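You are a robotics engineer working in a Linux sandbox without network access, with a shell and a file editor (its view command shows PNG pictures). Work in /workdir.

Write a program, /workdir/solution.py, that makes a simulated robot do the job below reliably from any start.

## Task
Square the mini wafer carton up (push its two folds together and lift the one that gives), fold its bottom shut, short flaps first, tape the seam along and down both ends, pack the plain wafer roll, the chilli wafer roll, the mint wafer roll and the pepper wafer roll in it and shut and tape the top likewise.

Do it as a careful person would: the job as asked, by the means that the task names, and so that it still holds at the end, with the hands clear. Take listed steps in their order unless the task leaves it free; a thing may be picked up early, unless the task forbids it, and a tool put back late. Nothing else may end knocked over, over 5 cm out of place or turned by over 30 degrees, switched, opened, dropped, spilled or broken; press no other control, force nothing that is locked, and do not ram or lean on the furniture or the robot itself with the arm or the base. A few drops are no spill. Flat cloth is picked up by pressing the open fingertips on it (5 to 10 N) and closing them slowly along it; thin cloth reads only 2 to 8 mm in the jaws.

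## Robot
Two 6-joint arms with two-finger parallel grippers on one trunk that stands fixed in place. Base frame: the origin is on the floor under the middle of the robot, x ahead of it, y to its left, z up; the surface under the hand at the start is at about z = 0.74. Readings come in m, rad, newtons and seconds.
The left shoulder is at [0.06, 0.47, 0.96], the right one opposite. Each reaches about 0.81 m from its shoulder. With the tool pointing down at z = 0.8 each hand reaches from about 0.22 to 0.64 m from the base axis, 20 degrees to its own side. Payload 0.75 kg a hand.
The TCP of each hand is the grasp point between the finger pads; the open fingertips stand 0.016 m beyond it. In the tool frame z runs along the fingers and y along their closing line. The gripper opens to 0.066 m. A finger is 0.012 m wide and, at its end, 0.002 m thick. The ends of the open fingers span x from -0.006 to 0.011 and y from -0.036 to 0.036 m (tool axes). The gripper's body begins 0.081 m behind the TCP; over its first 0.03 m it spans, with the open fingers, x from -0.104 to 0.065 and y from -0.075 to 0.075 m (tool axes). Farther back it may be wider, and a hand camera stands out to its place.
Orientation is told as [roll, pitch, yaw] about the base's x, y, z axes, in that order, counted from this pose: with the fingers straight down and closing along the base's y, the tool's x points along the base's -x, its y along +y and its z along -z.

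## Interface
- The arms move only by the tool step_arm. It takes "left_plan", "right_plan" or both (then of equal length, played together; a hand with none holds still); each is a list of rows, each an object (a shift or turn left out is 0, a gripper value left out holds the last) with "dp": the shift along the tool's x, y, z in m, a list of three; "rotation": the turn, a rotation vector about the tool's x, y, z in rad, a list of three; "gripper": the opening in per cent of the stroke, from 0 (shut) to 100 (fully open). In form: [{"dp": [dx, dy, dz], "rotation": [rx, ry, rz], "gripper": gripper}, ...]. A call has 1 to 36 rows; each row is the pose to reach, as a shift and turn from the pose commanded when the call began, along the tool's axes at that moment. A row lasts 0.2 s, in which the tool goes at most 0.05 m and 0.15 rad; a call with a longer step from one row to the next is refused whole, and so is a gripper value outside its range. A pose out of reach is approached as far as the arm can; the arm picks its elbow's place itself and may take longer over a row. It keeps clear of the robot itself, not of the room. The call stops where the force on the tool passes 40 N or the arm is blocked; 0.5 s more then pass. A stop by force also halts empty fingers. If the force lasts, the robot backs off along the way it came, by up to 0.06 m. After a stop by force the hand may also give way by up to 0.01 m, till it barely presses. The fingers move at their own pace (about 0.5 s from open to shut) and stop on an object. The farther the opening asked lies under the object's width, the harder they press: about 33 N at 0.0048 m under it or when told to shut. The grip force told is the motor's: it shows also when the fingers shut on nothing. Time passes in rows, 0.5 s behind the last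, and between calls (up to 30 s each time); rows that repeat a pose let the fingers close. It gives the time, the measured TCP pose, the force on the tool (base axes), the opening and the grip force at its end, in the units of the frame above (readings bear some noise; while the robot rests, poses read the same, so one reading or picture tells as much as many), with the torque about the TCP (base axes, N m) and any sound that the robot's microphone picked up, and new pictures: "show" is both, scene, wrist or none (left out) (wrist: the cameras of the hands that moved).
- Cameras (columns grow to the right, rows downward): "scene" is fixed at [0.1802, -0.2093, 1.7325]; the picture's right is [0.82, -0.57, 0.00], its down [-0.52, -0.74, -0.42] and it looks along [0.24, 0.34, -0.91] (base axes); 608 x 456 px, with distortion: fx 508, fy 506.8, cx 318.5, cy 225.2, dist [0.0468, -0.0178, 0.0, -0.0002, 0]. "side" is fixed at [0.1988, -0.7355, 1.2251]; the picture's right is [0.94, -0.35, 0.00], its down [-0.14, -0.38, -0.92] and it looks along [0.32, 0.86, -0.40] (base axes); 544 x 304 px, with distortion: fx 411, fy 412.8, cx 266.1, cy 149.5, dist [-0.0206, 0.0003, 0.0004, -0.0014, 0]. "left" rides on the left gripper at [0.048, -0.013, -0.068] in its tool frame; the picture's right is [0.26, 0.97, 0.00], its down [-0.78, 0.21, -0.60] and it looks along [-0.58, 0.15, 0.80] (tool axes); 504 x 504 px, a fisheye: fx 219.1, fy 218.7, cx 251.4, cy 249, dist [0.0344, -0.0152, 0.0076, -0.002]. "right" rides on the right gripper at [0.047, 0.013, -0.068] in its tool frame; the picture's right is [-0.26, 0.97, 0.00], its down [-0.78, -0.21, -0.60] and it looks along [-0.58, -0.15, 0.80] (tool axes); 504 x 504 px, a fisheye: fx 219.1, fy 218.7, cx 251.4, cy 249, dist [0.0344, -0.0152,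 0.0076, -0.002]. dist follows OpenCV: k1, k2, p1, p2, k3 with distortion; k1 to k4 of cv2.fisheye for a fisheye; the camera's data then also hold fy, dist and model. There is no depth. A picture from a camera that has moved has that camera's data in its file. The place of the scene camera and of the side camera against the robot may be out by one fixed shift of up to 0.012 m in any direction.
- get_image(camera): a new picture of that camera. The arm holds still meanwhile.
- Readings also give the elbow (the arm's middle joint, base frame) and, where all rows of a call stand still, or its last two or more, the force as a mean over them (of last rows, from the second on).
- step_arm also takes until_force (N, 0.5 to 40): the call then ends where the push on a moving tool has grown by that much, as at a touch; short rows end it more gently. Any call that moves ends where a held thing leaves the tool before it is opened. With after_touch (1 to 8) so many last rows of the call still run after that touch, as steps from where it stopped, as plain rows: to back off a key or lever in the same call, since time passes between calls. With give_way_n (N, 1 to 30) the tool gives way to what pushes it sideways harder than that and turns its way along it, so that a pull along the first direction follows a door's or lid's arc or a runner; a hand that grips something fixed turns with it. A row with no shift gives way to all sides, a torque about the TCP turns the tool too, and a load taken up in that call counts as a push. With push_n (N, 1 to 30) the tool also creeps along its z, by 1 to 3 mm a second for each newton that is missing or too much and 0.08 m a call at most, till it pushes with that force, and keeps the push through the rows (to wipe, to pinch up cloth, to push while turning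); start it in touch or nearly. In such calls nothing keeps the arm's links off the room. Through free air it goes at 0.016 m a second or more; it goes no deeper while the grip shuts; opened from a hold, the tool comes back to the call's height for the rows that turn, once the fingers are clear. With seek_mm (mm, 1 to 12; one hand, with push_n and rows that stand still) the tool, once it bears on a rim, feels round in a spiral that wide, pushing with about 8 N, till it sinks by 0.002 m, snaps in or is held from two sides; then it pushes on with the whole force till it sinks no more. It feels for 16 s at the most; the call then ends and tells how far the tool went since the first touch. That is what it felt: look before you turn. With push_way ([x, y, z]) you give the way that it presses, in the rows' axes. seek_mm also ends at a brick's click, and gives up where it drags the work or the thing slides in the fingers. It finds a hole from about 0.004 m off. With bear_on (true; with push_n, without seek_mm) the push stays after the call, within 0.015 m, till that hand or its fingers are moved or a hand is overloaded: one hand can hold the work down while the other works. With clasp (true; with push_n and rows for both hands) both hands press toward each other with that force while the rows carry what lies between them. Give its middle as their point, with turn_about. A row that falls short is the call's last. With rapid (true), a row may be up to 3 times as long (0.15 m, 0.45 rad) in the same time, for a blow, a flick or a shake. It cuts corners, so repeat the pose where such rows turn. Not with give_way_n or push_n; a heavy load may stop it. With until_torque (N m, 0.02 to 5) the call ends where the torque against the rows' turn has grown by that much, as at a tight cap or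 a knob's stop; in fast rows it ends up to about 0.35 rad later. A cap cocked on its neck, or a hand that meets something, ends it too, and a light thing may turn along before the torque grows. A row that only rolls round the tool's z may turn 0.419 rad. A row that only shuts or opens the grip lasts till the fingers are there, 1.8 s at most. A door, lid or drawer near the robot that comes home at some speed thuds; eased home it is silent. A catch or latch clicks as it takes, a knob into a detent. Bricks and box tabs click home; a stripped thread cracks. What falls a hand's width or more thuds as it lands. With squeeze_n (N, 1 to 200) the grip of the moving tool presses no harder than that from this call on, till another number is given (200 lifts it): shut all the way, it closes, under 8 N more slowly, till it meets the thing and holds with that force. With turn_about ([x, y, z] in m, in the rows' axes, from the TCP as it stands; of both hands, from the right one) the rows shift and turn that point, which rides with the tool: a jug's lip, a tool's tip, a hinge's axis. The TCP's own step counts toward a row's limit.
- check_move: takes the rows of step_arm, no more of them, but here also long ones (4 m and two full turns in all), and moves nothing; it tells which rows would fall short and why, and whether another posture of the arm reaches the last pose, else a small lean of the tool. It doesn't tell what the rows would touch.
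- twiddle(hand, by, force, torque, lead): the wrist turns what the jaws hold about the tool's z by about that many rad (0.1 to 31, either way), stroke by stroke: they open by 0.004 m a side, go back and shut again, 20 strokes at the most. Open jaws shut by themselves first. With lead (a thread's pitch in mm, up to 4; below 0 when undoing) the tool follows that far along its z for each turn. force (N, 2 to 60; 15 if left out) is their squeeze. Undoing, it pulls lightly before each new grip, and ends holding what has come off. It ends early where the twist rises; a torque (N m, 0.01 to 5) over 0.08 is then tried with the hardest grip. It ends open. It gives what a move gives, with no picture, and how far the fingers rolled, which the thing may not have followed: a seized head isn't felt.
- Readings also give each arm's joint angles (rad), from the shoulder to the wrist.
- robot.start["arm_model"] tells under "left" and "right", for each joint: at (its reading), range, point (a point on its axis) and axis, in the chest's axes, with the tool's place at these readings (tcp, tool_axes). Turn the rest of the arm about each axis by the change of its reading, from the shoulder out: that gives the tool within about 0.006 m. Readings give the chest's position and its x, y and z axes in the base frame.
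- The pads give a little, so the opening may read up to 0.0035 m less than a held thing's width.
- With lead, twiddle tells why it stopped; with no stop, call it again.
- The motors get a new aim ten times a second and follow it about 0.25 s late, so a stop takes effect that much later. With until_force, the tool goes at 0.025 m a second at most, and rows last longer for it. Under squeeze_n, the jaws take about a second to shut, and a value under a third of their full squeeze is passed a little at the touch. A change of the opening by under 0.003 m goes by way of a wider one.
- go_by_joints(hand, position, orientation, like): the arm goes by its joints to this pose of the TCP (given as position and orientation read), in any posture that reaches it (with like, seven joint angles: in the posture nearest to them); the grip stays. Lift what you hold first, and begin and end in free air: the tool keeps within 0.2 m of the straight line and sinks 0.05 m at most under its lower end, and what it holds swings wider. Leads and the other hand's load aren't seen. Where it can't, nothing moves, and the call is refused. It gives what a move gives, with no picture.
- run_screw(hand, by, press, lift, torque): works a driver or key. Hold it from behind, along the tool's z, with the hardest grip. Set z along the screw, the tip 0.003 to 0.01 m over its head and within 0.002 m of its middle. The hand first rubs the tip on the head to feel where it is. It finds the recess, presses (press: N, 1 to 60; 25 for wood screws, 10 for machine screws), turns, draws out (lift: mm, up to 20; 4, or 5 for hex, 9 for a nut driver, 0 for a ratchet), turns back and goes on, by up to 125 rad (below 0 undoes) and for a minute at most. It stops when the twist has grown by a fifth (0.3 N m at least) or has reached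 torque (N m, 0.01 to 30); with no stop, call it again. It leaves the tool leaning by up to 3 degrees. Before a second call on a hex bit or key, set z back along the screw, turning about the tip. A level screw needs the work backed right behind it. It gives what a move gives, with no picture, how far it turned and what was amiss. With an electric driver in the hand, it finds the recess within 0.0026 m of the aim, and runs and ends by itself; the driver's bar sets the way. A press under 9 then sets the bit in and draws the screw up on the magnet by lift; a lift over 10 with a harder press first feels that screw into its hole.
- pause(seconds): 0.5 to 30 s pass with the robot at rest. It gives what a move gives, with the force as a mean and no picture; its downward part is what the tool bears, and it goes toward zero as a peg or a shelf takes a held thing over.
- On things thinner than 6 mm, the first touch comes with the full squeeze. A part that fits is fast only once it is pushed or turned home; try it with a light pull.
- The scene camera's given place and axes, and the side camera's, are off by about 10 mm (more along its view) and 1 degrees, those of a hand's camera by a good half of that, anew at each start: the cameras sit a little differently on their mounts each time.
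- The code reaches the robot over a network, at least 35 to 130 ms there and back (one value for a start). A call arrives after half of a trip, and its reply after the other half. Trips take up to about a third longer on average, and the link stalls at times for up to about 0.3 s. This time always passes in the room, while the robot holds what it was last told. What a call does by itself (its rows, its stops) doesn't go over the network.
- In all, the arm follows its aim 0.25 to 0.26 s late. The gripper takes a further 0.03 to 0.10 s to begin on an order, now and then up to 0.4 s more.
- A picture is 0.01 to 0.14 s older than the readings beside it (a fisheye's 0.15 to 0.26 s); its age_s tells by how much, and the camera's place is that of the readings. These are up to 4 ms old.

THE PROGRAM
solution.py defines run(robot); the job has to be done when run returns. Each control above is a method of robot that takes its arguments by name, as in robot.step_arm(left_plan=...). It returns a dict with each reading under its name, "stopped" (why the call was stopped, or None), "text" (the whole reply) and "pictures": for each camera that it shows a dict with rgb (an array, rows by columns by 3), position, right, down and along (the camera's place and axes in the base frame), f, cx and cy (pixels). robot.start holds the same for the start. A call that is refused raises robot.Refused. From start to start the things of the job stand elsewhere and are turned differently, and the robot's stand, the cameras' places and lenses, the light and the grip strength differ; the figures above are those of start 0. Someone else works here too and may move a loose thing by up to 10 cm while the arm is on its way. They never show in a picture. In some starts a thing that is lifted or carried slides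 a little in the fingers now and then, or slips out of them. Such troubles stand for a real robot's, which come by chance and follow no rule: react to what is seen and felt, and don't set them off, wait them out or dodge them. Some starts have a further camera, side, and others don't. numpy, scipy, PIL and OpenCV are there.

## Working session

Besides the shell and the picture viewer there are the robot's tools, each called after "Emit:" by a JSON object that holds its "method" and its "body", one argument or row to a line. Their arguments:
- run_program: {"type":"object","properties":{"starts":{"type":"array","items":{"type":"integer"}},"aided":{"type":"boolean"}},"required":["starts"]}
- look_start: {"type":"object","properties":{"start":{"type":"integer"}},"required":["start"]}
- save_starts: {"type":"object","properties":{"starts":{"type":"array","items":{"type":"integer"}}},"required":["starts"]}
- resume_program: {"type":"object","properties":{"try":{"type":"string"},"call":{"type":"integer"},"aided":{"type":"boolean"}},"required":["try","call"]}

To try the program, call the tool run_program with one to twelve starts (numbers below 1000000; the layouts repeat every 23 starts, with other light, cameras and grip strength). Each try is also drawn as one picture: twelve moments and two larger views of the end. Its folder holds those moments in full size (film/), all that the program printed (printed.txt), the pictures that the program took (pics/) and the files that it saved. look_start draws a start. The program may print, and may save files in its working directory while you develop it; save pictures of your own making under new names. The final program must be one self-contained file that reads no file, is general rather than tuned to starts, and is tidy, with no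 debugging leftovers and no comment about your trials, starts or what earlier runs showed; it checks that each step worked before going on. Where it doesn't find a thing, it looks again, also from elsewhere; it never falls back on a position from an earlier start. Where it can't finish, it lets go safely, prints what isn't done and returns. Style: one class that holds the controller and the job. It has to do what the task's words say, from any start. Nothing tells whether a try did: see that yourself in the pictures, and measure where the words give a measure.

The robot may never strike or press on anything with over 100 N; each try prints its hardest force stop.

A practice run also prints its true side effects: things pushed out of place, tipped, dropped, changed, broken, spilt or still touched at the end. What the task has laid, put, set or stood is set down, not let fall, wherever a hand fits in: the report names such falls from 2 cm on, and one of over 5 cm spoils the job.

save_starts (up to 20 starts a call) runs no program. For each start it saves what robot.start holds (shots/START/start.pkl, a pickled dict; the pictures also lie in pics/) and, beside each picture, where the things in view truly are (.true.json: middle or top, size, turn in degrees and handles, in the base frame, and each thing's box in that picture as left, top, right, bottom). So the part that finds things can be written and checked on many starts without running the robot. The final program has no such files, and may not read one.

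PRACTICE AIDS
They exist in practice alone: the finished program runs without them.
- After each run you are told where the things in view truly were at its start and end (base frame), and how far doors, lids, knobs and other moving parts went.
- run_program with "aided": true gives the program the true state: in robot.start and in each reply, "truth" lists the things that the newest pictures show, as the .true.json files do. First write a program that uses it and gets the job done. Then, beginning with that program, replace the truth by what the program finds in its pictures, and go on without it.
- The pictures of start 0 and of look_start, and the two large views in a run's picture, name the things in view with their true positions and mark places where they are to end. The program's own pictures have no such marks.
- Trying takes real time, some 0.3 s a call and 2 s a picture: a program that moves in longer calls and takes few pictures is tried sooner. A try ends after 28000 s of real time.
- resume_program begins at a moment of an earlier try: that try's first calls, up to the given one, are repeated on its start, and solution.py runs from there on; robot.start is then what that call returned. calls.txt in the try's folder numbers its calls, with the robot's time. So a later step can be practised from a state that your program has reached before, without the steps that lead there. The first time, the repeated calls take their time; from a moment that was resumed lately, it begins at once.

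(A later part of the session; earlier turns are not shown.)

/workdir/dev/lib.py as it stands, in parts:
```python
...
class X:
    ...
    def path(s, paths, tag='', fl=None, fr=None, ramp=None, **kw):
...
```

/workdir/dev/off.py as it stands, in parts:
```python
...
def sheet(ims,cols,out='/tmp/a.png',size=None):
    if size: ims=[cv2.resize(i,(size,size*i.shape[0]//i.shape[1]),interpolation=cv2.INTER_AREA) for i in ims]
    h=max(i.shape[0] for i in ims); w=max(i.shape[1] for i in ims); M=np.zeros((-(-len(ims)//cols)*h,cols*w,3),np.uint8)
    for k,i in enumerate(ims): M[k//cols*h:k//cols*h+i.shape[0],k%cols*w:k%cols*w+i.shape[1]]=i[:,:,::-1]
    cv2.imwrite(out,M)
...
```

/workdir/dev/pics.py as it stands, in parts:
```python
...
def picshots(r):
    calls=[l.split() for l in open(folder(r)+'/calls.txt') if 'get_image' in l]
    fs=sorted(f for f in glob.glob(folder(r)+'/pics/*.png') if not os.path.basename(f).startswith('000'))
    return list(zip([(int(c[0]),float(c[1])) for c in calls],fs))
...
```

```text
truly, at the start (base frame, m): mini wafer carton middle [0.365, 0.032, 0.742], turned -90.0 degrees; plain wafer roll middle [0.25, 0.27, 0.765], turned -88.0 degrees; mini wafer carton inside top [0.33, 0.032, 0.816], turned -90.0 degrees; chilli wafer roll middle [0.336, 0.262, 0.765], turned -93.0 degrees; mint wafer roll middle [0.422, 0.27, 0.765], turned -89.0 degrees; pepper wafer roll middle [0.508, 0.262, 0.765], turned -92.0 degrees; mini wafer carton front bottom flap middle [0.287, 0.032, 0.742], turned to 0.0 degrees (shut 90.0, open 0.0); mini wafer carton left bottom flap middle [0.291, 0.08, 0.748], turned to 0.0 degrees (shut 90.0, open 0.0); mini wafer carton left wall middle [0.365, 0.08, 0.748], turned to 2.0 degrees (shut 90.0, open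 0.0); mini wafer carton back bottom flap middle [0.287, -0.112, 0.751], turned to 0.0 degrees (shut 90.0, open 0.0); mini wafer carton back wall middle [0.365, -0.112, 0.751], turned to 178.0 degrees (shut 90.0, open 0.0); mini wafer carton front top flap middle [0.443, 0.032, 0.742], turned to 0.0 degrees (shut 90.0, open 0.0); mini wafer carton left top flap middle [0.439, 0.08, 0.748], turned to 0.0 degrees (shut 90.0, open 0.0); mini wafer carton right bottom flap middle [0.291, -0.16, 0.744], turned to -0.0 degrees (shut 90.0, open 0.0); mini wafer carton right wall middle [0.365, -0.16, 0.744], turned to 2.0 degrees (shut 90.0, open 0.0); mini wafer carton back top flap middle [0.443, -0.112, 0.751], turned to 0.0 degrees (shut 90.0, open 0.0)
truly, at the end (base frame, m): mini wafer carton middle [0.45, -0.035, 0.782], turned -88.0 degrees; plain wafer roll middle [0.37, 0.054, 0.772], turned -175.0 degrees; mini wafer carton inside top [0.376, -0.038, 0.748], turned -88.0 degrees; chilli wafer roll middle [0.378, -0.133, 0.772], turned -177.0 degrees; mint wafer roll middle [0.372, -0.008, 0.769], turned -177.0 degrees; pepper wafer roll middle [0.376, -0.067, 0.769], turned -177.0 degrees; red tape gun middle [0.391, -0.385, 0.769], turned 3.0 degrees; mini wafer carton right wall middle [0.381, -0.16, 0.782], turned to 89.6 degrees (shut 90.0, open 0.0); mini wafer carton right top flap middle [0.379, -0.123, 0.819], turned to 89.9 degrees (shut 90.0, open 0.0); mini wafer carton right bottom flap middle [0.379, -0.123, 0.745], turned to 89.7 degrees (shut 90.0, open 0.0); mini wafer carton left wall middle [0.37, 0.084, 0.782], turned to 89.6 degrees (shut 90.0, open 0.0); mini wafer carton back top flap middle [0.338, -0.04, 0.823], turned to 90.0 degrees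 (shut 90.0, open 0.0); mini wafer carton left top flap middle [0.372, 0.047, 0.819], turned to 89.9 degrees (shut 90.0, open 0.0)
truly, parts that move: mini wafer carton front bottom flap turns from 90 (shut) to 0 (open) degrees: 0 at the start, 0 to 90.3 on the way, 90 at the end; mini wafer carton left bottom flap turns from 90 (shut) to 0 (open) degrees: 0 at the start, 0 to 106.9 on the way, 89.7 at the end; mini wafer carton left wall turns from 90 (shut) to 0 (open) degrees: 2 at the start, 2 to 135 on the way, 89.6 at the end; mini wafer carton back bottom flap turns from 90 (shut) to 0 (open) degrees: 0 at the start, 0 to 90.3 on the way, 90 at the end; mini wafer carton back wall turns from 90 (shut) to 0 (open) degrees: 178 at the start, 45 to 178 on the way, 90.4 at the end; mini wafer carton front top flap turns from 90 (shut) to 0 (open) degrees: 0 at the start, -1.9 to 90.3 on the way, 90.3 at the end; mini wafer carton left top flap turns from 90 (shut) to 0 (open) degrees: 0 at the start, 0 to 106.9 on the way, 89.9 at the end; mini wafer carton right bottom flap turns from 90 (shut) to 0 (open) degrees: -0 at the start, -0 to 106.4 on the way, 89.7 at the end
Trouble while trying to fold the long top flaps: stopped in row 14 (right hand): the held thing left the tool; the commanded pose is now the measured one.
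The carton is packed and taped.

start 248: the program ran to its end; ended at 925 s after 436 calls; force stops 0; side effects: none; picture: runs/130_start248/film.png
truly, at the start (base frame, m): mini wafer carton middle [0.365, 0.032, 0.742], turned -90.0 degrees; plain wafer roll middle [0.25, 0.27, 0.765], turned -88.0 degrees; mini wafer carton inside top [0.33, 0.032, 0.816], turned -90.0 degrees; chilli wafer roll middle [0.336, 0.262, 0.765], turned -93.0 degrees; mint wafer roll middle [0.422, 0.27, 0.765], turned -89.0 degrees; pepper wafer roll middle [0.508, 0.262, 0.765], turned -92.0 degrees; mini wafer carton front bottom flap middle [0.287, 0.032, 0.742], turned to 0.0 degrees (shut 90.0, open 0.0); mini wafer carton left bottom flap middle [0.291, 0.08, 0.748], turned to 0.0 degrees (shut 90.0, open 0.0); mini wafer carton back bottom flap middle [0.287, -0.112, 0.751], turned to 0.0 degrees (shut 90.0, open 0.0); mini wafer carton left wall middle [0.365, 0.08, 0.748], turned to 2.0 degrees (shut 90.0, open 0.0); mini wafer carton back wall middle [0.365, -0.112, 0.751], turned to 178.0 degrees (shut 90.0, open 0.0); mini wafer carton right bottom flap middle [0.291, -0.16, 0.744], turned to -0.0 degrees (shut 90.0, open 0.0); mini wafer carton front top flap middle [0.443, 0.032, 0.742], turned to 0.0 degrees (shut 90.0, open 0.0); mini wafer carton left top flap middle [0.439, 0.08, 0.748], turned to 0.0 degrees (shut 90.0, open 0.0); mini wafer carton right wall middle [0.365, -0.16, 0.744], turned to 2.0 degrees (shut 90.0, open 0.0); mini wafer carton back top flap middle [0.443, -0.112, 0.751], turned to 0.0 degrees (shut 90.0, open 0.0)
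truly, at the end (base frame, m): mini wafer carton middle [0.451, -0.039, 0.782], turned -89.0 degrees; plain wafer roll middle [0.376, 0.048, 0.772], turned -178.0 degrees; mini wafer carton inside top [0.376, -0.04, 0.748], turned -89.0 degrees; chilli wafer roll middle [0.379, -0.136, 0.772], turned -179.0 degrees; mint wafer roll middle [0.374, -0.009, 0.769], turned -178.0 degrees; pepper wafer roll middle [0.374, -0.074, 0.769], turned -177.0 degrees; red tape gun middle [0.394, -0.384, 0.769], turned 2.0 degrees; mini wafer carton right wall middle [0.378, -0.163, 0.782], turned to 89.1 degrees (shut 90.0, open 0.0); mini wafer carton right top flap middle [0.377, -0.126, 0.819], turned to 89.9 degrees (shut 90.0, open 0.0); mini wafer carton right bottom flap middle [0.377, -0.126, 0.745], turned to 89.7 degrees (shut 90.0, open 0.0); mini wafer carton left wall middle [0.375, 0.081, 0.782], turned to 89.1 degrees (shut 90.0, open 0.0); mini wafer carton left top flap middle [0.376, 0.044, 0.819], turned to 89.9 degrees (shut 90.0, open 0.0); mini wafer carton back top flap middle [0.339, -0.042, 0.823], turned to 90.0 degrees (shut 90.0, open 0.0)
truly, parts that move: mini wafer carton front bottom flap turns from 90 (shut) to 0 (open) degrees: 0 at the start, 0 to 90.3 on the way, 90 at the end; mini wafer carton left bottom flap turns from 90 (shut) to 0 (open) degrees: 0 at the start, 0 to 107.1 on the way, 89.7 at the end; mini wafer carton back bottom flap turns from 90 (shut) to 0 (open) degrees: 0 at the start, 0 to 90.3 on the way, 90 at the end; mini wafer carton left wall turns from 90 (shut) to 0 (open) degrees: 2 at the start, 2 to 135 on the way, 89.1 at the end; mini wafer carton back wall turns from 90 (shut) to 0 (open) degrees: 178 at the start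, 45 to 178 on the way, 90.9 at the end; mini wafer carton right bottom flap turns from 90 (shut) to 0 (open) degrees: -0 at the start, -0 to 106.3 on the way, 89.7 at the end; mini wafer carton front top flap turns from 90 (shut) to 0 (open) degrees: 0 at the start, -1.6 to 90.3 on the way, 90.3 at the end; mini wafer carton left top flap turns from 90 (shut) to 0 (open) degrees: 0 at the start, 0 to 107 on the way, 89.9 at the end
Trouble while trying to fold the long bottom flaps: stopped in row 15 (right hand): the held thing left the tool; the commanded pose is now the measured one.
The carton is packed and taped.

start 250: the program ran to its end; ended at 882 s after 420 calls; force stops 0; side effects: none; picture: runs/130_start250/film.png
truly, at the start (base frame, m): mini wafer carton middle [0.365, 0.032, 0.742], turned -90.0 degrees; plain wafer roll middle [0.25, 0.27, 0.765], turned -88.0 degrees; mini wafer carton inside top [0.33, 0.032, 0.816], turned -90.0 degrees; chilli wafer roll middle [0.336, 0.262, 0.765], turned -93.0 degrees; mint wafer roll middle [0.422, 0.27, 0.765], turned -89.0 degrees; pepper wafer roll middle [0.508, 0.262, 0.765], turned -92.0 degrees; mini wafer carton front bottom flap middle [0.287, 0.032, 0.742], turned to 0.0 degrees (shut 90.0, open 0.0); mini wafer carton left bottom flap middle [0.291, 0.08, 0.748], turned to 0.0 degrees (shut 90.0, open 0.0); mini wafer carton left wall middle [0.365, 0.08, 0.748], turned to 2.0 degrees (shut 90.0, open 0.0); mini wafer carton back bottom flap middle [0.287, -0.112, 0.751], turned to 0.0 degrees (shut 90.0, open 0.0); mini wafer carton back wall middle [0.365, -0.112, 0.751], turned to 178.0 degrees (shut 90.0, open 0.0); mini wafer carton front top flap middle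 [0.443, 0.032, 0.742], turned to 0.0 degrees (shut 90.0, open 0.0); mini wafer carton left top flap middle [0.439, 0.08, 0.748], turned to 0.0 degrees (shut 90.0, open 0.0); mini wafer carton right bottom flap middle [0.291, -0.16, 0.744], turned to -0.0 degrees (shut 90.0, open 0.0); mini wafer carton right wall middle [0.365, -0.16, 0.744], turned to 2.0 degrees (shut 90.0, open 0.0); mini wafer carton back top flap middle [0.443, -0.112, 0.751], turned to 0.0 degrees (shut 90.0, open 0.0)
truly, at the end (base frame, m): mini wafer carton middle [0.457, -0.03, 0.782], turned -87.0 degrees; plain wafer roll middle [0.378, 0.052, 0.772], turned -176.0 degrees; mini wafer carton inside top [0.383, -0.034, 0.748], turned -87.0 degrees; chilli wafer roll middle [0.392, -0.129, 0.772], turned -176.0 degrees; mint wafer roll middle [0.378, 0.0, 0.769], turned -176.0 degrees; pepper wafer roll middle [0.384, -0.062, 0.769], turned -176.0 degrees; red tape gun middle [0.391, -0.385, 0.769], turned 2.0 degrees; mini wafer carton right wall middle [0.388, -0.157, 0.782], turned to 89.2 degrees (shut 90.0, open 0.0); mini wafer carton right top flap middle [0.386, -0.12, 0.819], turned to 89.9 degrees (shut 90.0, open 0.0); mini wafer carton right bottom flap middle [0.386, -0.12, 0.745], turned to 89.7 degrees (shut 90.0, open 0.0); mini wafer carton left wall middle [0.376, 0.087, 0.782], turned to 89.2 degrees (shut 90.0, open 0.0); mini wafer carton back top flap middle [0.345, -0.038, 0.823], turned to 90.0 degrees (shut 90.0, open 0.0); mini wafer carton left top flap middle [0.379, 0.05, 0.819], turned to 89.9 degrees (shut 90.0, open 0.0)
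truly, parts that move: mini wafer carton front bottom flap turns from 90 (shut) to 0 (open) degrees: 0 at the start, -1 to 90.3 on the way, 90 at the end; mini wafer carton left bottom flap turns from 90 (shut) to 0 (open) degrees: 0 at the start, 0 to 107.2 on the way, 89.7 at the end; mini wafer carton left wall turns from 90 (shut) to 0 (open) degrees: 2 at the start, 2 to 135 on the way, 89.2 at the end; mini wafer carton back bottom flap turns from 90 (shut) to 0 (open) degrees: 0 at the start, -1.3 to 90.3 on the way, 90 at the end; mini wafer carton back wall turns from 90 (shut) to 0 (open) degrees: 178 at the start, 45 to 178 on the way, 90.8 at the end; mini wafer carton front top flap turns from 90 (shut) to 0 (open) degrees: 0 at the start, -0.6 to 90.3 on the way, 90.3 at the end; mini wafer carton left top flap turns from 90 (shut) to 0 (open) degrees: 0 at the start, 0 to 106.8 on the way, 89.9 at the end; mini wafer carton right bottom flap turns from 90 (shut) to 0 (open) degrees: -0 at the start, -0 to 106.3 on the way, 89.7 at the end
The carton is packed and taped.

start 252: the program ran to its end; ended at 955 s after 449 calls; force stops 0; side effects: none; picture: runs/130_start252/film.png
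truly, at the start (base frame, m): mini wafer carton middle [0.365, 0.032, 0.742], turned -90.0 degrees; plain wafer roll middle [0.25, 0.27, 0.765], turned -88.0 degrees; mini wafer carton inside top [0.33, 0.032, 0.816], turned -90.0 degrees; chilli wafer roll middle [0.336, 0.262, 0.765], turned -93.0 degrees; mint wafer roll middle [0.422, 0.27, 0.765], turned -89.0 degrees; pepper wafer roll middle [0.508, 0.262, 0.765], turned -92.0 degrees; mini wafer carton front bottom flap middle [0.287, 0.032, 0.742], turned to 0.0 degrees (shut 90.0, open 0.0); mini wafer carton left bottom flap middle [0.291, 0.08, 0.748], turned to 0.0 degrees (shut 90.0, open 0.0); mini wafer carton left wall middle [0.365, 0.08, 0.748], turned to 2.0 degrees (shut 90.0, open 0.0); mini wafer carton back bottom flap middle [0.287, -0.112, 0.751], turned to 0.0 degrees (shut 90.0, open 0.0); mini wafer carton back wall middle [0.365, -0.112, 0.751], turned to 178.0 degrees (shut 90.0, open 0.0); mini wafer carton left top flap middle [0.439, 0.08, 0.748], turned to 0.0 degrees (shut 90.0, open 0.0); mini wafer carton front top flap middle [0.443, 0.032, 0.742], turned to 0.0 degrees (shut 90.0, open 0.0); mini wafer carton back top flap middle [0.443, -0.112, 0.751], turned to 0.0 degrees (shut 90.0, open 0.0)
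truly, at the end (base frame, m): mini wafer carton middle [0.455, -0.034, 0.782], turned -88.0 degrees; plain wafer roll middle [0.378, 0.056, 0.772], turned -177.0 degrees; mini wafer carton inside top [0.381, -0.037, 0.748], turned -88.0 degrees; chilli wafer roll middle [0.385, -0.123, 0.772], turned -179.0 degrees; mint wafer roll middle [0.379, -0.072, 0.769], turned -178.0 degrees; pepper wafer roll middle [0.38, -0.003, 0.769], turned -178.0 degrees; red tape gun middle [0.389, -0.379, 0.769], turned 6.0 degrees; mini wafer carton right wall middle [0.384, -0.16, 0.782], turned to 89.0 degrees (shut 90.0, open 0.0); mini wafer carton right top flap middle [0.383, -0.123, 0.819], turned to 89.9 degrees (shut 90.0, open 0.0); mini wafer carton left wall middle [0.377, 0.084, 0.782], turned to 89.0 degrees (shut 90.0, open 0.0); mini wafer carton back top flap middle [0.343, -0.04, 0.823], turned to 90.0 degrees (shut 90.0, open 0.0); mini wafer carton left top flap middle [0.379, 0.047, 0.819], turned to 89.9 degrees (shut 90.0, open 0.0)
truly, parts that move: mini wafer carton front bottom flap turns from 90 (shut) to 0 (open) degrees: 0 at the start, 0 to 90.3 on the way, 90 at the end; mini wafer carton left bottom flap turns from 90 (shut) to 0 (open) degrees: 0 at the start, 0 to 107.3 on the way, 89.7 at the end; mini wafer carton left wall turns from 90 (shut) to 0 (open) degrees: 2 at the start, 2 to 135 on the way, 89 at the end; mini wafer carton back bottom flap turns from 90 (shut) to 0 (open) degrees: 0 at the start, 0 to 90.3 on the way, 90 at the end; mini wafer carton back wall turns from 90 (shut) to 0 (open) degrees: 178 at the start, 45 to 178 on the way, 91 at the end; mini wafer carton left top flap turns from 90 (shut) to 0 (open) degrees: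 0 at the start, 0 to 107.1 on the way, 89.9 at the end; mini wafer carton front top flap turns from 90 (shut) to 0 (open) degrees: 0 at the start, -0.8 to 90.3 on the way, 90.3 at the end; mini wafer carton back top flap turns from 90 (shut) to 0 (open) degrees: 0 at the start, -3.1 to 90.3 on the way, 90 at the end
Trouble while trying to tape the top: stopped in row 8 (right hand): the held thing left the tool; the commanded pose is now the measured one.
The carton is packed and taped.
```

View /workdir/runs/130_start230/film.png

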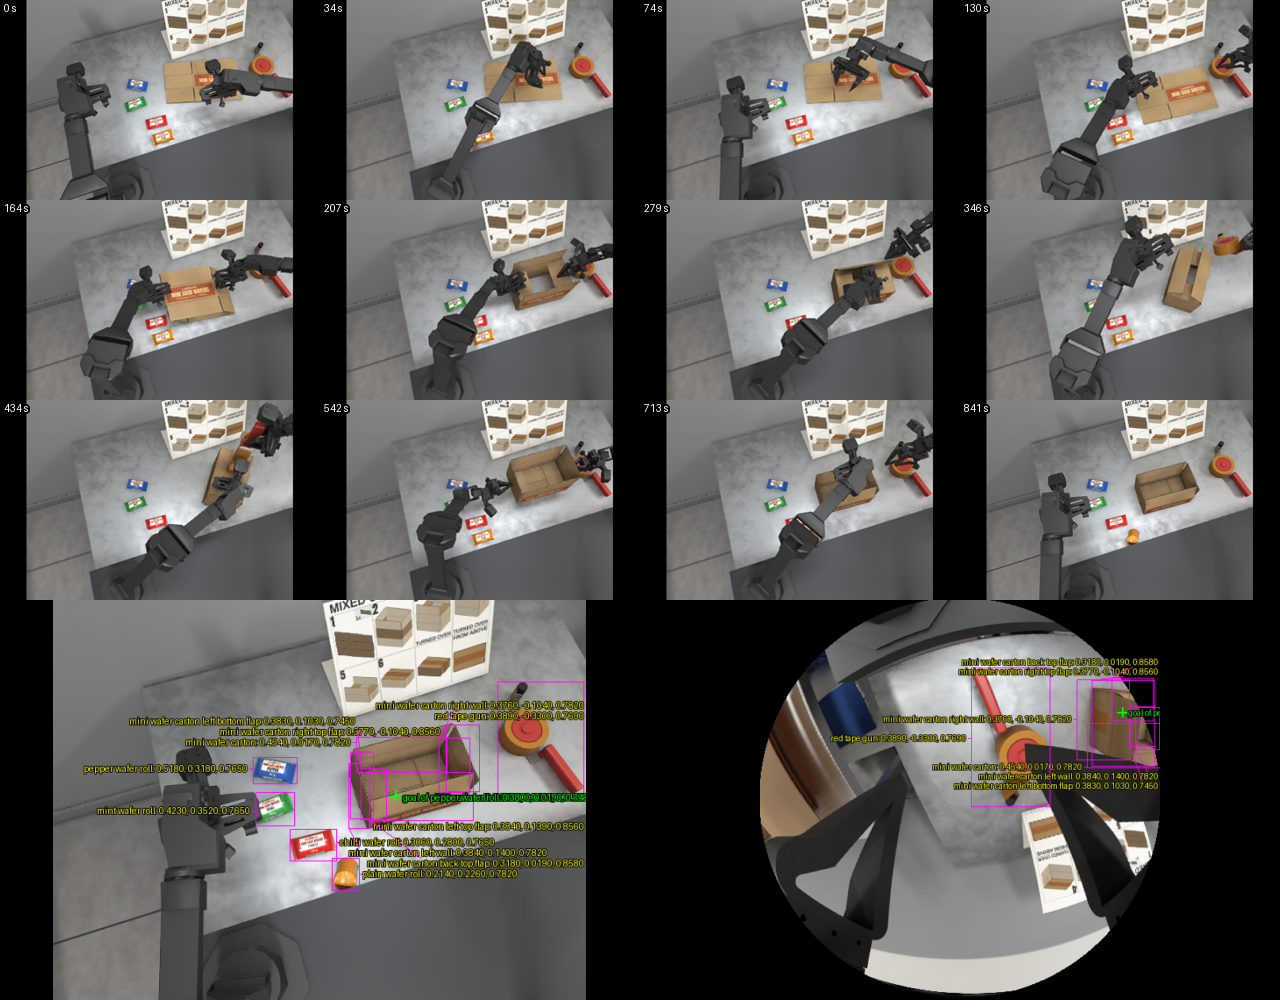

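```bash
cd /workdir; cat dev/pics.py; wc -l runs/130_start230/calls.txt; sed -n '255,412p' runs/130_start230/calls.txt | cut -c1-130 | awk 'NR%1==0' | head -90
```

```text
"""shots rebuilt from a clean run's pictures"""
import sys,json,re; sys.path.insert(0,'/workdir/dev')
from off import *
def picshots(r):
    calls=[l.split() for l in open(folder(r)+'/calls.txt') if 'get_image' in l]
    fs=sorted(f for f in glob.glob(folder(r)+'/pics/*.png') if not os.path.basename(f).startswith('000'))
    return list(zip([(int(c[0]),float(c[1])) for c in calls],fs))
def rebuild(j,f):
    d=json.load(open(f[:-4]+'.json')); hand='left' if 'left' in os.path.basename(f) else 'right'
    place,view=j.told_camera(d); axes=view@j.told_mount[hand][1].T
    return {**d,'rgb':cv2.imread(f)[:,:,::-1].copy(),'hand':hand,'q':inverse(hand,(place-axes@j.told_mount[hand][0],axes))}
411 runs/130_start230/calls.txt
255 562.6 s get_image
256 562.7 s check_move
257 562.8 s check_move
258 562.8 s check_move
259 562.9 s check_move
260 567.1 s step_arm
261 567.1 s get_image
262 571.9 s step_arm
263 573.1 s step_arm
264 575.2 s step_arm
265 576.4 s step_arm
266 577.3 s step_arm
267 580.7 s step_arm
268 581.5 s go_by_joints
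269 583.7 s step_arm
270 584.5 s go_by_joints
271 586.8 s step_arm
272 586.9 s get_image
273 586.9 s get_image
274 589.9 s step_arm
275 589.9 s get_image
276 590.0 s check_move
277 590.1 s check_move
278 590.1 s check_move
279 593.9 s step_arm
280 594.0 s get_image
281 599.0 s step_arm
282 601.6 s step_arm
283 601.6 s get_image
284 604.2 s step_arm
285 605.5 s step_arm
286 606.9 s step_arm
287 608.1 s step_arm
288 609.0 s step_arm
289 610.2 s step_arm
290 611.1 s step_arm
291 614.3 s step_arm
292 615.1 s go_by_joints
293 617.2 s step_arm
294 618.0 s go_by_joints
295 620.4 s step_arm
296 620.5 s get_image
297 620.5 s get_image
298 623.2 s step_arm
299 623.3 s get_image
300 623.4 s check_move
301 623.4 s check_move
302 623.5 s check_move
303 623.5 s check_move
304 628.0 s step_arm
305 628.0 s get_image
306 631.2 s step_arm
307 631.3 s get_image
308 632.7 s step_arm
309 632.8 s get_image
310 634.5 s step_arm
311 634.6 s get_image
312 636.2 s step_arm
313 636.3 s get_image
314 636.4 s check_move
315 639.4 s step_arm
316 639.4 s get_image
317 639.5 s check_move
318 647.1 s step_arm
319 647.2 s get_image
320 647.3 s check_move
321 655.1 s step_arm
322 662.3 s step_arm
323 662.3 s get_image
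324 663.5 s step_arm
325 665.1 s step_arm
326 666.2 s step_arm
327 667.2 s step_arm
328 675.0 s step_arm
329 677.4 s step_arm
330 679.5 s step_arm
331 681.9 s step_arm
332 682.0 s get_image
333 682.0 s get_image
334 686.6 s step_arm
335 686.7 s get_image
336 686.7 s get_image
337 690.2 s step_arm
338 695.0 s step_arm
339 697.7 s step_arm
340 701.4 s step_arm
341 701.4 s get_image
342 701.5 s get_image
343 713.1 s step_arm
344 713.1 s get_image
```

```bash
cd /workdir; cat > /tmp/v.py <<'E'
import sys; sys.path.insert(0,'/workdir/dev')
from pics import *
ims=[]
for (n,t),f in picshots('130_start230'):
    if n>=255 and 'left' in f and n not in (272,273,296,297,332,333,335,336,341,342):
        im=cv2.imread(f)[:,:,::-1].copy(); im=cv2.resize(im,(336,336)); cv2.putText(im,str(n),(4,18),0,0.6,(0,255,0),2); ims.append(im)
print(len(ims)); sheet(ims[:20],5)
E
python /tmp/v.py; cat src/3_find.py
```

```text
24

    # ------------------------------------------------------------------ finding the things

    @staticmethod
    def box_frame(box):
        """The carton's middle and its axes: along it, from its near to its far wall, and toward its lower flaps."""
        along = heading(box['yaw'])
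        across = turn(along, box['roll']) @ Z
        height = box['z'] if box['roll'] else TABLE + CARD + WIDTH / 2 * sin(box['shear'])
        return np.array([box['x'], box['y'], height]), np.column_stack([along, across, np.cross(along, across)])

    def box_walls(self, box):
        """For each wall: its middle, the way along it and the way out of the carton."""
        centre, axes = self.box_frame(box)
        along, slant = axes[:, 0], axes[:, 1] * sin(box['shear']) - axes[:, 0] * cos(box['shear'])
        walls = {}
        for name, reach, edge in (('near', -slant * WIDTH, along), ('far', slant * WIDTH, along),
                                  ('left', along * LENGTH, slant), ('right', -along * LENGTH, slant)):
            out = unit(reach - edge * (reach @ edge))
            walls[name] = centre + (reach + out * CARD) / 2, edge, out
        return walls

    def box_slabs(self, box):
        down, slabs = self.box_frame(box)[1][:, 2], []
        for name, (middle, edge, out) in self.box_walls(box).items():
            half, hinge = (WIDTH / 2, SHORT_HINGE) if name in HANDS else (LENGTH / 2, LONG_HINGE)
            slabs.append(slab(middle, edge * half, out * CARD / 2, down * hinge))
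            for way, angle in ((-down, box[name]), (down, box['lower'])):
                flap = way * cos(angle) - out * sin(angle)
                slabs.append(slab(middle + way * hinge + flap * FLAP / 2, edge * (half - 0.003), flap * FLAP / 2,
                                  np.cross(edge, flap) * CARD / 2))
        return slabs

    def apart(self, box, points):
        """How far some points keep from the block that a carton takes up."""
        centre, axes = self.box_frame(box)
        corners, local = (np.vstack(self.box_slabs(box)) - centre) @ axes, (points - centre) @ axes
        return np.maximum(corners.min(axis=0) - local, local - corners.max(axis=0)).max(axis=1).min()

    @staticmethod
    def gun_frame(gun):
        """The middle of the gun's handle and its axes: toward the nose, toward the roll and along the roll's axle."""
        axes = turn(Z, gun['yaw']) @ turn(Y, gun['pitch']) @ turn(X, gun['roll'])
        return np.array([gun['x'], gun['y'], gun['z']]), axes

    def gun_parts(self, gun, parts=GUN_PARTS):
        origin, axes = self.gun_frame(gun)
        return [(origin + part @ axes.T, colour) for part, colour in parts]

    def lying_gun(self, gun):
        return self.gun_parts(gun, GUN_PARTS + GUN_BACK if gun['roll'] else GUN_PARTS)

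    def tints(self, shot, points):
        """Hue and saturation at a grid of points, and where the picture is light enough to tell them."""
        rgb = self.sample(shot, points)
        red, yellow = np.moveaxis(-np.diff(np.log(rgb + 8.0), axis=-1) - self.white[shot['hand']], -1, 0)
        saturation = np.hypot(red, yellow)
        lit = (rgb.max(axis=-1) > np.where(saturation > 0.2, 20, 52)).astype(np.uint8)
        lit = cv2.erode(cv2.dilate(lit, np.ones((3, 3), np.uint8)), np.ones((5, 5), np.uint8))
        return np.degrees(np.arctan2(yellow, red)), saturation, lit

    def shares(self, shot, points, colours):
        """How much of each colour a grid of points shows, and where no other thing is in the way."""
        hue, saturation, lit = self.tints(shot, points)
        shares = []
        for colour in colours:
            low, high, pale, full = COLOURS[colour]
            shares.append(((hue - low) % 360 < high - low) * ramp(saturation, pale, full))
        shares = np.stack(shares, axis=-1).astype(np.float32)
        foreign = ((saturation > 0.3) & (shares.max(axis=-1) == 0)).astype(np.uint8)
        return shares, lit * (1 - cv2.dilate(foreign, np.ones((3, 3), np.uint8))).astype(np.float32)

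    def fit(self, shots, parts_of, guess, spread, sizes=(60, 120, 240), needed=0.05):
        """Fit a model's outline to the shots. `parts_of(state)` lists convex parts with their colours, and `spread`
        tells how far the free entries of the state may be off. Gives the state and the share of the outline that fits,
        which counts for less unless one shot shows the `needed` share of that outline."""
        state, names = dict(guess), list(spread)
        prior = np.array([spread[name] for name in names])
        colours = sorted({colour for _, colour in parts_of(state) if colour})

        def corners(candidate):
            return np.vstack([part for part, _ in parts_of(candidate)])

        def smooth(image):
            return cv2.GaussianBlur(image, (0, 0), 1.6).reshape(*image.shape[:2], -1)

        def mended(image):
            block = np.ones((len(image) // 100 * 2 + 1,) * 2)
            return cv2.morphologyEx(image, cv2.MORPH_CLOSE, block).reshape(image.shape)

        def nearness(part, colour, place):
            if colour:
                return -np.linalg.norm(part.mean(axis=0) - place)
            return math.copysign(math.inf, np.linalg.det(place - part[:3]))

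        def drawn(candidate, place, axes, focal, size):
            canvas = np.zeros((3 * size, 3 * size, 3), np.uint8)
            for part, colour in sorted(parts_of(candidate), key=lambda pair: nearness(*pair, place)):
                local = (part - place) @ axes
                spots = (local[:, :2] / np.maximum(local[:, 2:], 0.03) * focal + size / 2) * 3 + 1
                cv2.fillConvexPoly(canvas, cv2.convexHull(np.round(spots * 16).astype(np.int32)),
                                   [255 * (colour == other) for other in colours], shift=4)
            small = cv2.resize(mended(canvas), (size, size), interpolation=cv2.INTER_AREA)
            return smooth(small[..., :len(colours)].astype(np.float32) / 255)

        for size in sizes:
            points = corners(state)
            centre = (points.max(axis=0) + points.min(axis=0)) / 2
            radius = np.linalg.norm(points - centre, axis=1).max() * (1.1 + 20 / size)
            nudges = [2 * radius / size / np.abs(corners({**state, name: state[name] + 1e-4}) - points).max() * 1e-4
                      for name in names]
            views = []
            for shot in shots:
                place = self.camera(shot)[0]
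                axes, focal = frame(centre - place, X), size / 2 * np.linalg.norm(centre - place) / radius
                fine = 480 // size
                step = axes[:, :2].T / focal / fine
                rays = self.grid(place + axes[:, 2] - step.sum(axis=0) * (240 + (fine - 1) / 2), *step, 480, 480)
                shares, known = self.shares(shot, rays, colours)
                shares, known = (cv2.resize(image, (size, size), interpolation=cv2.INTER_AREA)
                                 for image in (mended(shares) * known[..., None], known))
                known = smooth(known)
                views.append(((place, axes, focal, size), smooth(shares) / (known + 1e-3), ramp(known, 0.6, 0.95)))
            for _ in range(6):
                normal = np.diag(np.append(prior, 0.5) ** -2)
                slope = np.append([guess[name] - state[name] for name in names] / prior ** 2, 0)
                fitting = shown = covered = 1e-9
                for view, seen, known in views:
                    model = drawn(state, *view)
                    band = (model > 0.03) & (model < 0.97)
                    miss, edge = (seen - model)[band], (model * (1 - model))[band]
                    columns = [((drawn({**state, name: state[name] + nudge}, *view)
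                                 - drawn({**state, name: state[name] - nudge}, *view)) / (2 * nudge))[band]
                               for name, nudge in zip(names, nudges)] + [edge]
                    weight = (known * (0.02 + smooth(seen * (1 - seen))))[band] / (1 + (miss / 0.35) ** 2)
                    columns = np.array(columns)
                    normal += columns * weight @ columns.T * 20
                    slope += columns @ (weight * miss) * 20
                    outline = np.broadcast_to(known, band.shape)[band] * (edge > 0.2)
                    fitting, shown = fitting + outline @ (np.abs(miss) < 0.45), shown + outline.sum()
                    covered = max(covered, outline.sum() / (1 + (edge > 0.2).sum()))
                steps = np.linalg.solve(normal, slope)[:-1] / nudges
                for name, nudge, change in zip(names, nudges, np.clip(steps, -3, 3)):
                    state[name] += change * nudge
                if np.abs(steps).max() < 0.1:
                    break
        return state, fitting / shown * min(1, covered / needed)

    def patch(self, shots, colour, size, near, radius):
        """The middle and heading of the patch of a colour that best fits `size` on the level of `near`, or None."""
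        count = int(radius * 1000)
        points = self.grid(near - (X + Y) * radius, X * 0.002, Y * 0.002, count, count)
        found, seen = 0, 1e-6
        for shot in shots:
            toward = self.camera(shot)[0] - points
            weight = self.tints(shot, points)[2] * (toward[..., 2] / np.linalg.norm(toward, axis=-1)) ** 8
            found, seen = found + self.shares(shot, points, [colour])[0][..., 0] * weight, seen + weight
        mask = cv2.medianBlur(((found / seen > 0.5) & (points[..., 0] > DECK + 0.015)).astype(np.uint8), 3)
        pieces = cv2.findContours(mask, cv2.RETR_EXTERNAL, cv2.CHAIN_APPROX_SIMPLE)[0]
        pieces = sorted((piece for piece in pieces if cv2.contourArea(piece) > 20), key=cv2.contourArea, reverse=True)
        best, least = None, 0.03
        for group in pieces[:6]:
            for piece in pieces:
                joined = np.vstack([group, piece])
                if (np.sort(cv2.minAreaRect(joined)[1])[::-1] * 0.002 < np.array(size) + 0.015).all():
                    group = joined
            middle, sides, angle = cv2.minAreaRect(group)
            misfit = np.linalg.norm(np.sort(sides)[::-1] * 0.002 - size)
            if misfit < least:
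                least = misfit
                best = points[0, 0] + np.append(middle, 0) * 0.002, (angle + 90 * (sides[1] > sides[0])) % 180
        return best

    def box_parts(self, box):
        return [(corners, 'card') for corners in self.box_slabs(box)]

    def fit_box(self, shots, guesses):
        """The carton as it fits the shots from one of the guesses, or from beside them; None if nothing fits."""
        best, most = None, 0.74
        for shift in [0 * X] + [heading(angle) * 0.07 for angle in range(0, 360, 60)]:
            for guess in guesses:
                spread = {'x': 0.05, 'y': 0.05, 'yaw': 15}
                if guess['lower'] == 0 and guess['shear'] > 10:
                    spread['shear'] = 15
                spread.update({flap: 15 for flap in ('near', 'far') if 10 < guess[flap] < 90})
                guess = {**guess, 'x': guess['x'] + shift[0], 'y': guess['y'] + shift[1]}
                box, fitting = self.fit(shots, self.box_parts, guess, spread)
                if fitting > most:
                    best, most = box, fitting
            if most > 0.82:
                break
        return best

    def expect(self, *changes):
        """Note what may become of the carton, the likeliest first."""
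        self.outcomes = [{**self.box, **change} for change in changes]

    def find_box(self, hands=HANDS):
        """Look at the carton, and tell which of the expected outcomes has come about."""
        hands, guesses = [hand for hand in hands if not self.holding(hand)], self.outcomes or [self.box]
        self.box = guesses[0]
        for bearing, reach in ((0, 0.34), (25, 0.38), (-25, 0.38)):
            box = self.fit_box(self.look(hands, self.box_frame(self.box)[0], reach, 35, bearing), guesses)
            if box:
                self.box, self.outcomes = box, []
                return
        raise RuntimeError('the carton is not to be made out')

    def approach_box(self, row_of, hands=HANDS):
        """Bring the hands to `row_of(hand)` by the carton, and see from there that it has not been moved: it has to
        show where it is known to be, or just as it showed before it was found anew."""
        eyes = [hand for hand in hands if not self.holding(hand)] or [hand for hand in HANDS if hand not in hands]
        shown, fitted = self.box, 1
        for _ in range(4):
            self.travel({hand: row_of(hand) for hand in hands})
            box, fitting = self.fit([self.snap(hand) for hand in eyes], self.box_parts, self.box,
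                                    {'x': 0.02, 'y': 0.02, 'yaw': 5})
            moved = min(np.abs(np.vstack(self.box_slabs(box)) - np.vstack(self.box_slabs(other))).max()
                        for other in (self.box, shown))
            self.note('approach', moved, fitting)
            if moved < 0.013 and fitting > min(0.7, fitted - 0.05):
                return
            shown, fitted, site = box, fitting, [self.box[key] for key in PLACE]
            self.find_box()
            if any(map(self.holding, HANDS)) and not self.stands_at(*site):
                break
        raise RuntimeError('the carton does not stay in its place')

    def fit_gun(self, shots, near):
        """The gun as it lies on the table, on whichever side, and how well it fits the shots."""
        handle = self.patch(shots, 'red', (0.126, 0.033), np.array([*near[:2], TABLE + 0.035]), 0.33)
        if not handle:
            return None, 0
        (x, y, _), yaw = handle
        spread = {'x': 0.02, 'y': 0.02, 'yaw': 8}
        guesses = [dict(x=x, y=y, z=TABLE + z, yaw=(yaw + back + 180) % 360 - 180, pitch=pitch, roll=roll)
                   for back in (0, 180) for z, pitch, roll in GUN_RESTS]
        fits = [self.fit(shots, self.lying_gun, guess, spread, (60, 120), 0.7) for guess in guesses]
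        return self.fit(shots, self.lying_gun, max(fits, key=lambda fit: fit[1])[0], spread, (240,), 0.7)

    def fit_roll(self, shots, name, near, radius=0.3):
        return self.patch(shots, name, (0.102, 0.052), np.array([*near[:2], TABLE + ROLL_RADIUS]), radius)

    def views(self, hand, near, shots):
        """The given shots and then, as they are asked for, new ones from round a spot; each with the spot in view."""
        if shots:
            yield shots, near
        for ahead, inward, *view in SEARCH_VIEWS:
            spot = near + X * ahead - Y * SIDE[hand] * inward
            yield self.look([hand], spot, *view), spot

    def search(self, hand, name, finder, near, shots):
        """What `finder(shots, spot)` finds in the first view that shows it."""
        for view in self.views(hand, near, shots):
            if found := finder(*view):
                return found
        raise RuntimeError(f'the {name} is nowhere to be seen')

    def search_gun(self, near, shots=()):
        """The gun as the first clear view shows it or, failing that, the best of the views."""
        best, most = None, 0.65
        for view in self.views('right', near, shots):
            gun, fitting = self.fit_gun(*view)
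            self.note('fit_gun', fitting, *(gun[key] for key in (*PLACE, 'roll') if gun))
            if fitting > most:
                best, most = gun, fitting
            if most > 0.82:
                break
        if not best:
            raise RuntimeError('the tape gun is nowhere to be seen')
        return best

    def find_roll(self, name, near, shots):
        self.rolls[name] = self.search('left', f'{name} roll', lambda s, spot: self.fit_roll(s, name, spot),
                                       near, shots)

    def survey(self, shots):
        """Find the flat carton, the gun and the rolls."""
        middle, right, left = (np.array([0.42, y, TABLE + 0.012]) for y in (0, -0.36, 0.3))
        label, yaw = self.search('right', 'carton', lambda s, spot: self.patch(s, 'label', (0.235, 0.07), spot, 0.33),
                                 middle, shots)
        x, y, _ = label + heading(yaw) * WIDTH / 2
        self.box = dict(x=x, y=y, z=TABLE, yaw=yaw, roll=0, shear=2, lower=0, **dict.fromkeys(FLAPS, 0))
        self.gun = self.gun_place = self.search_gun(right, shots)
        for name in ROLLS:
            self.find_roll(name, left, shots)
        self.find_box()

    def room(self, points, but=None):
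        """How far points keep from the gun and from the rolls on the table, `but` one."""
        bars = [(middle - heading(yaw) * 0.033, middle + heading(yaw) * 0.033, 0.029, 0.05)
                for name, (middle, yaw) in self.rolls.items() if name != but and name not in self.packed]
        origin, axes = self.gun_frame(self.gun)
        bars += [(origin + axes[:, :2] @ a, origin + axes[:, :2] @ b, radius, height) for a, b, radius, height in (
            ((-0.058, 0), (0.07, 0), 0.013, 0.046), ((0.124, 0.028), (0.126, 0.028), 0.054, 0.058),
            ((0.17, 0), (0.229, -0.031), 0.02, 0.056))]
        least = np.inf
        for start, end, radius, height in bars:
            offsets, run = (points - start)[:, :2], (end - start)[:2]
            aside = np.linalg.norm(offsets - np.outer(np.clip(offsets @ run / (run @ run), 0, 1), run), axis=1)
            least = min(least, np.maximum(aside - radius, points[:, 2] - TABLE - height).min())
        return least
```

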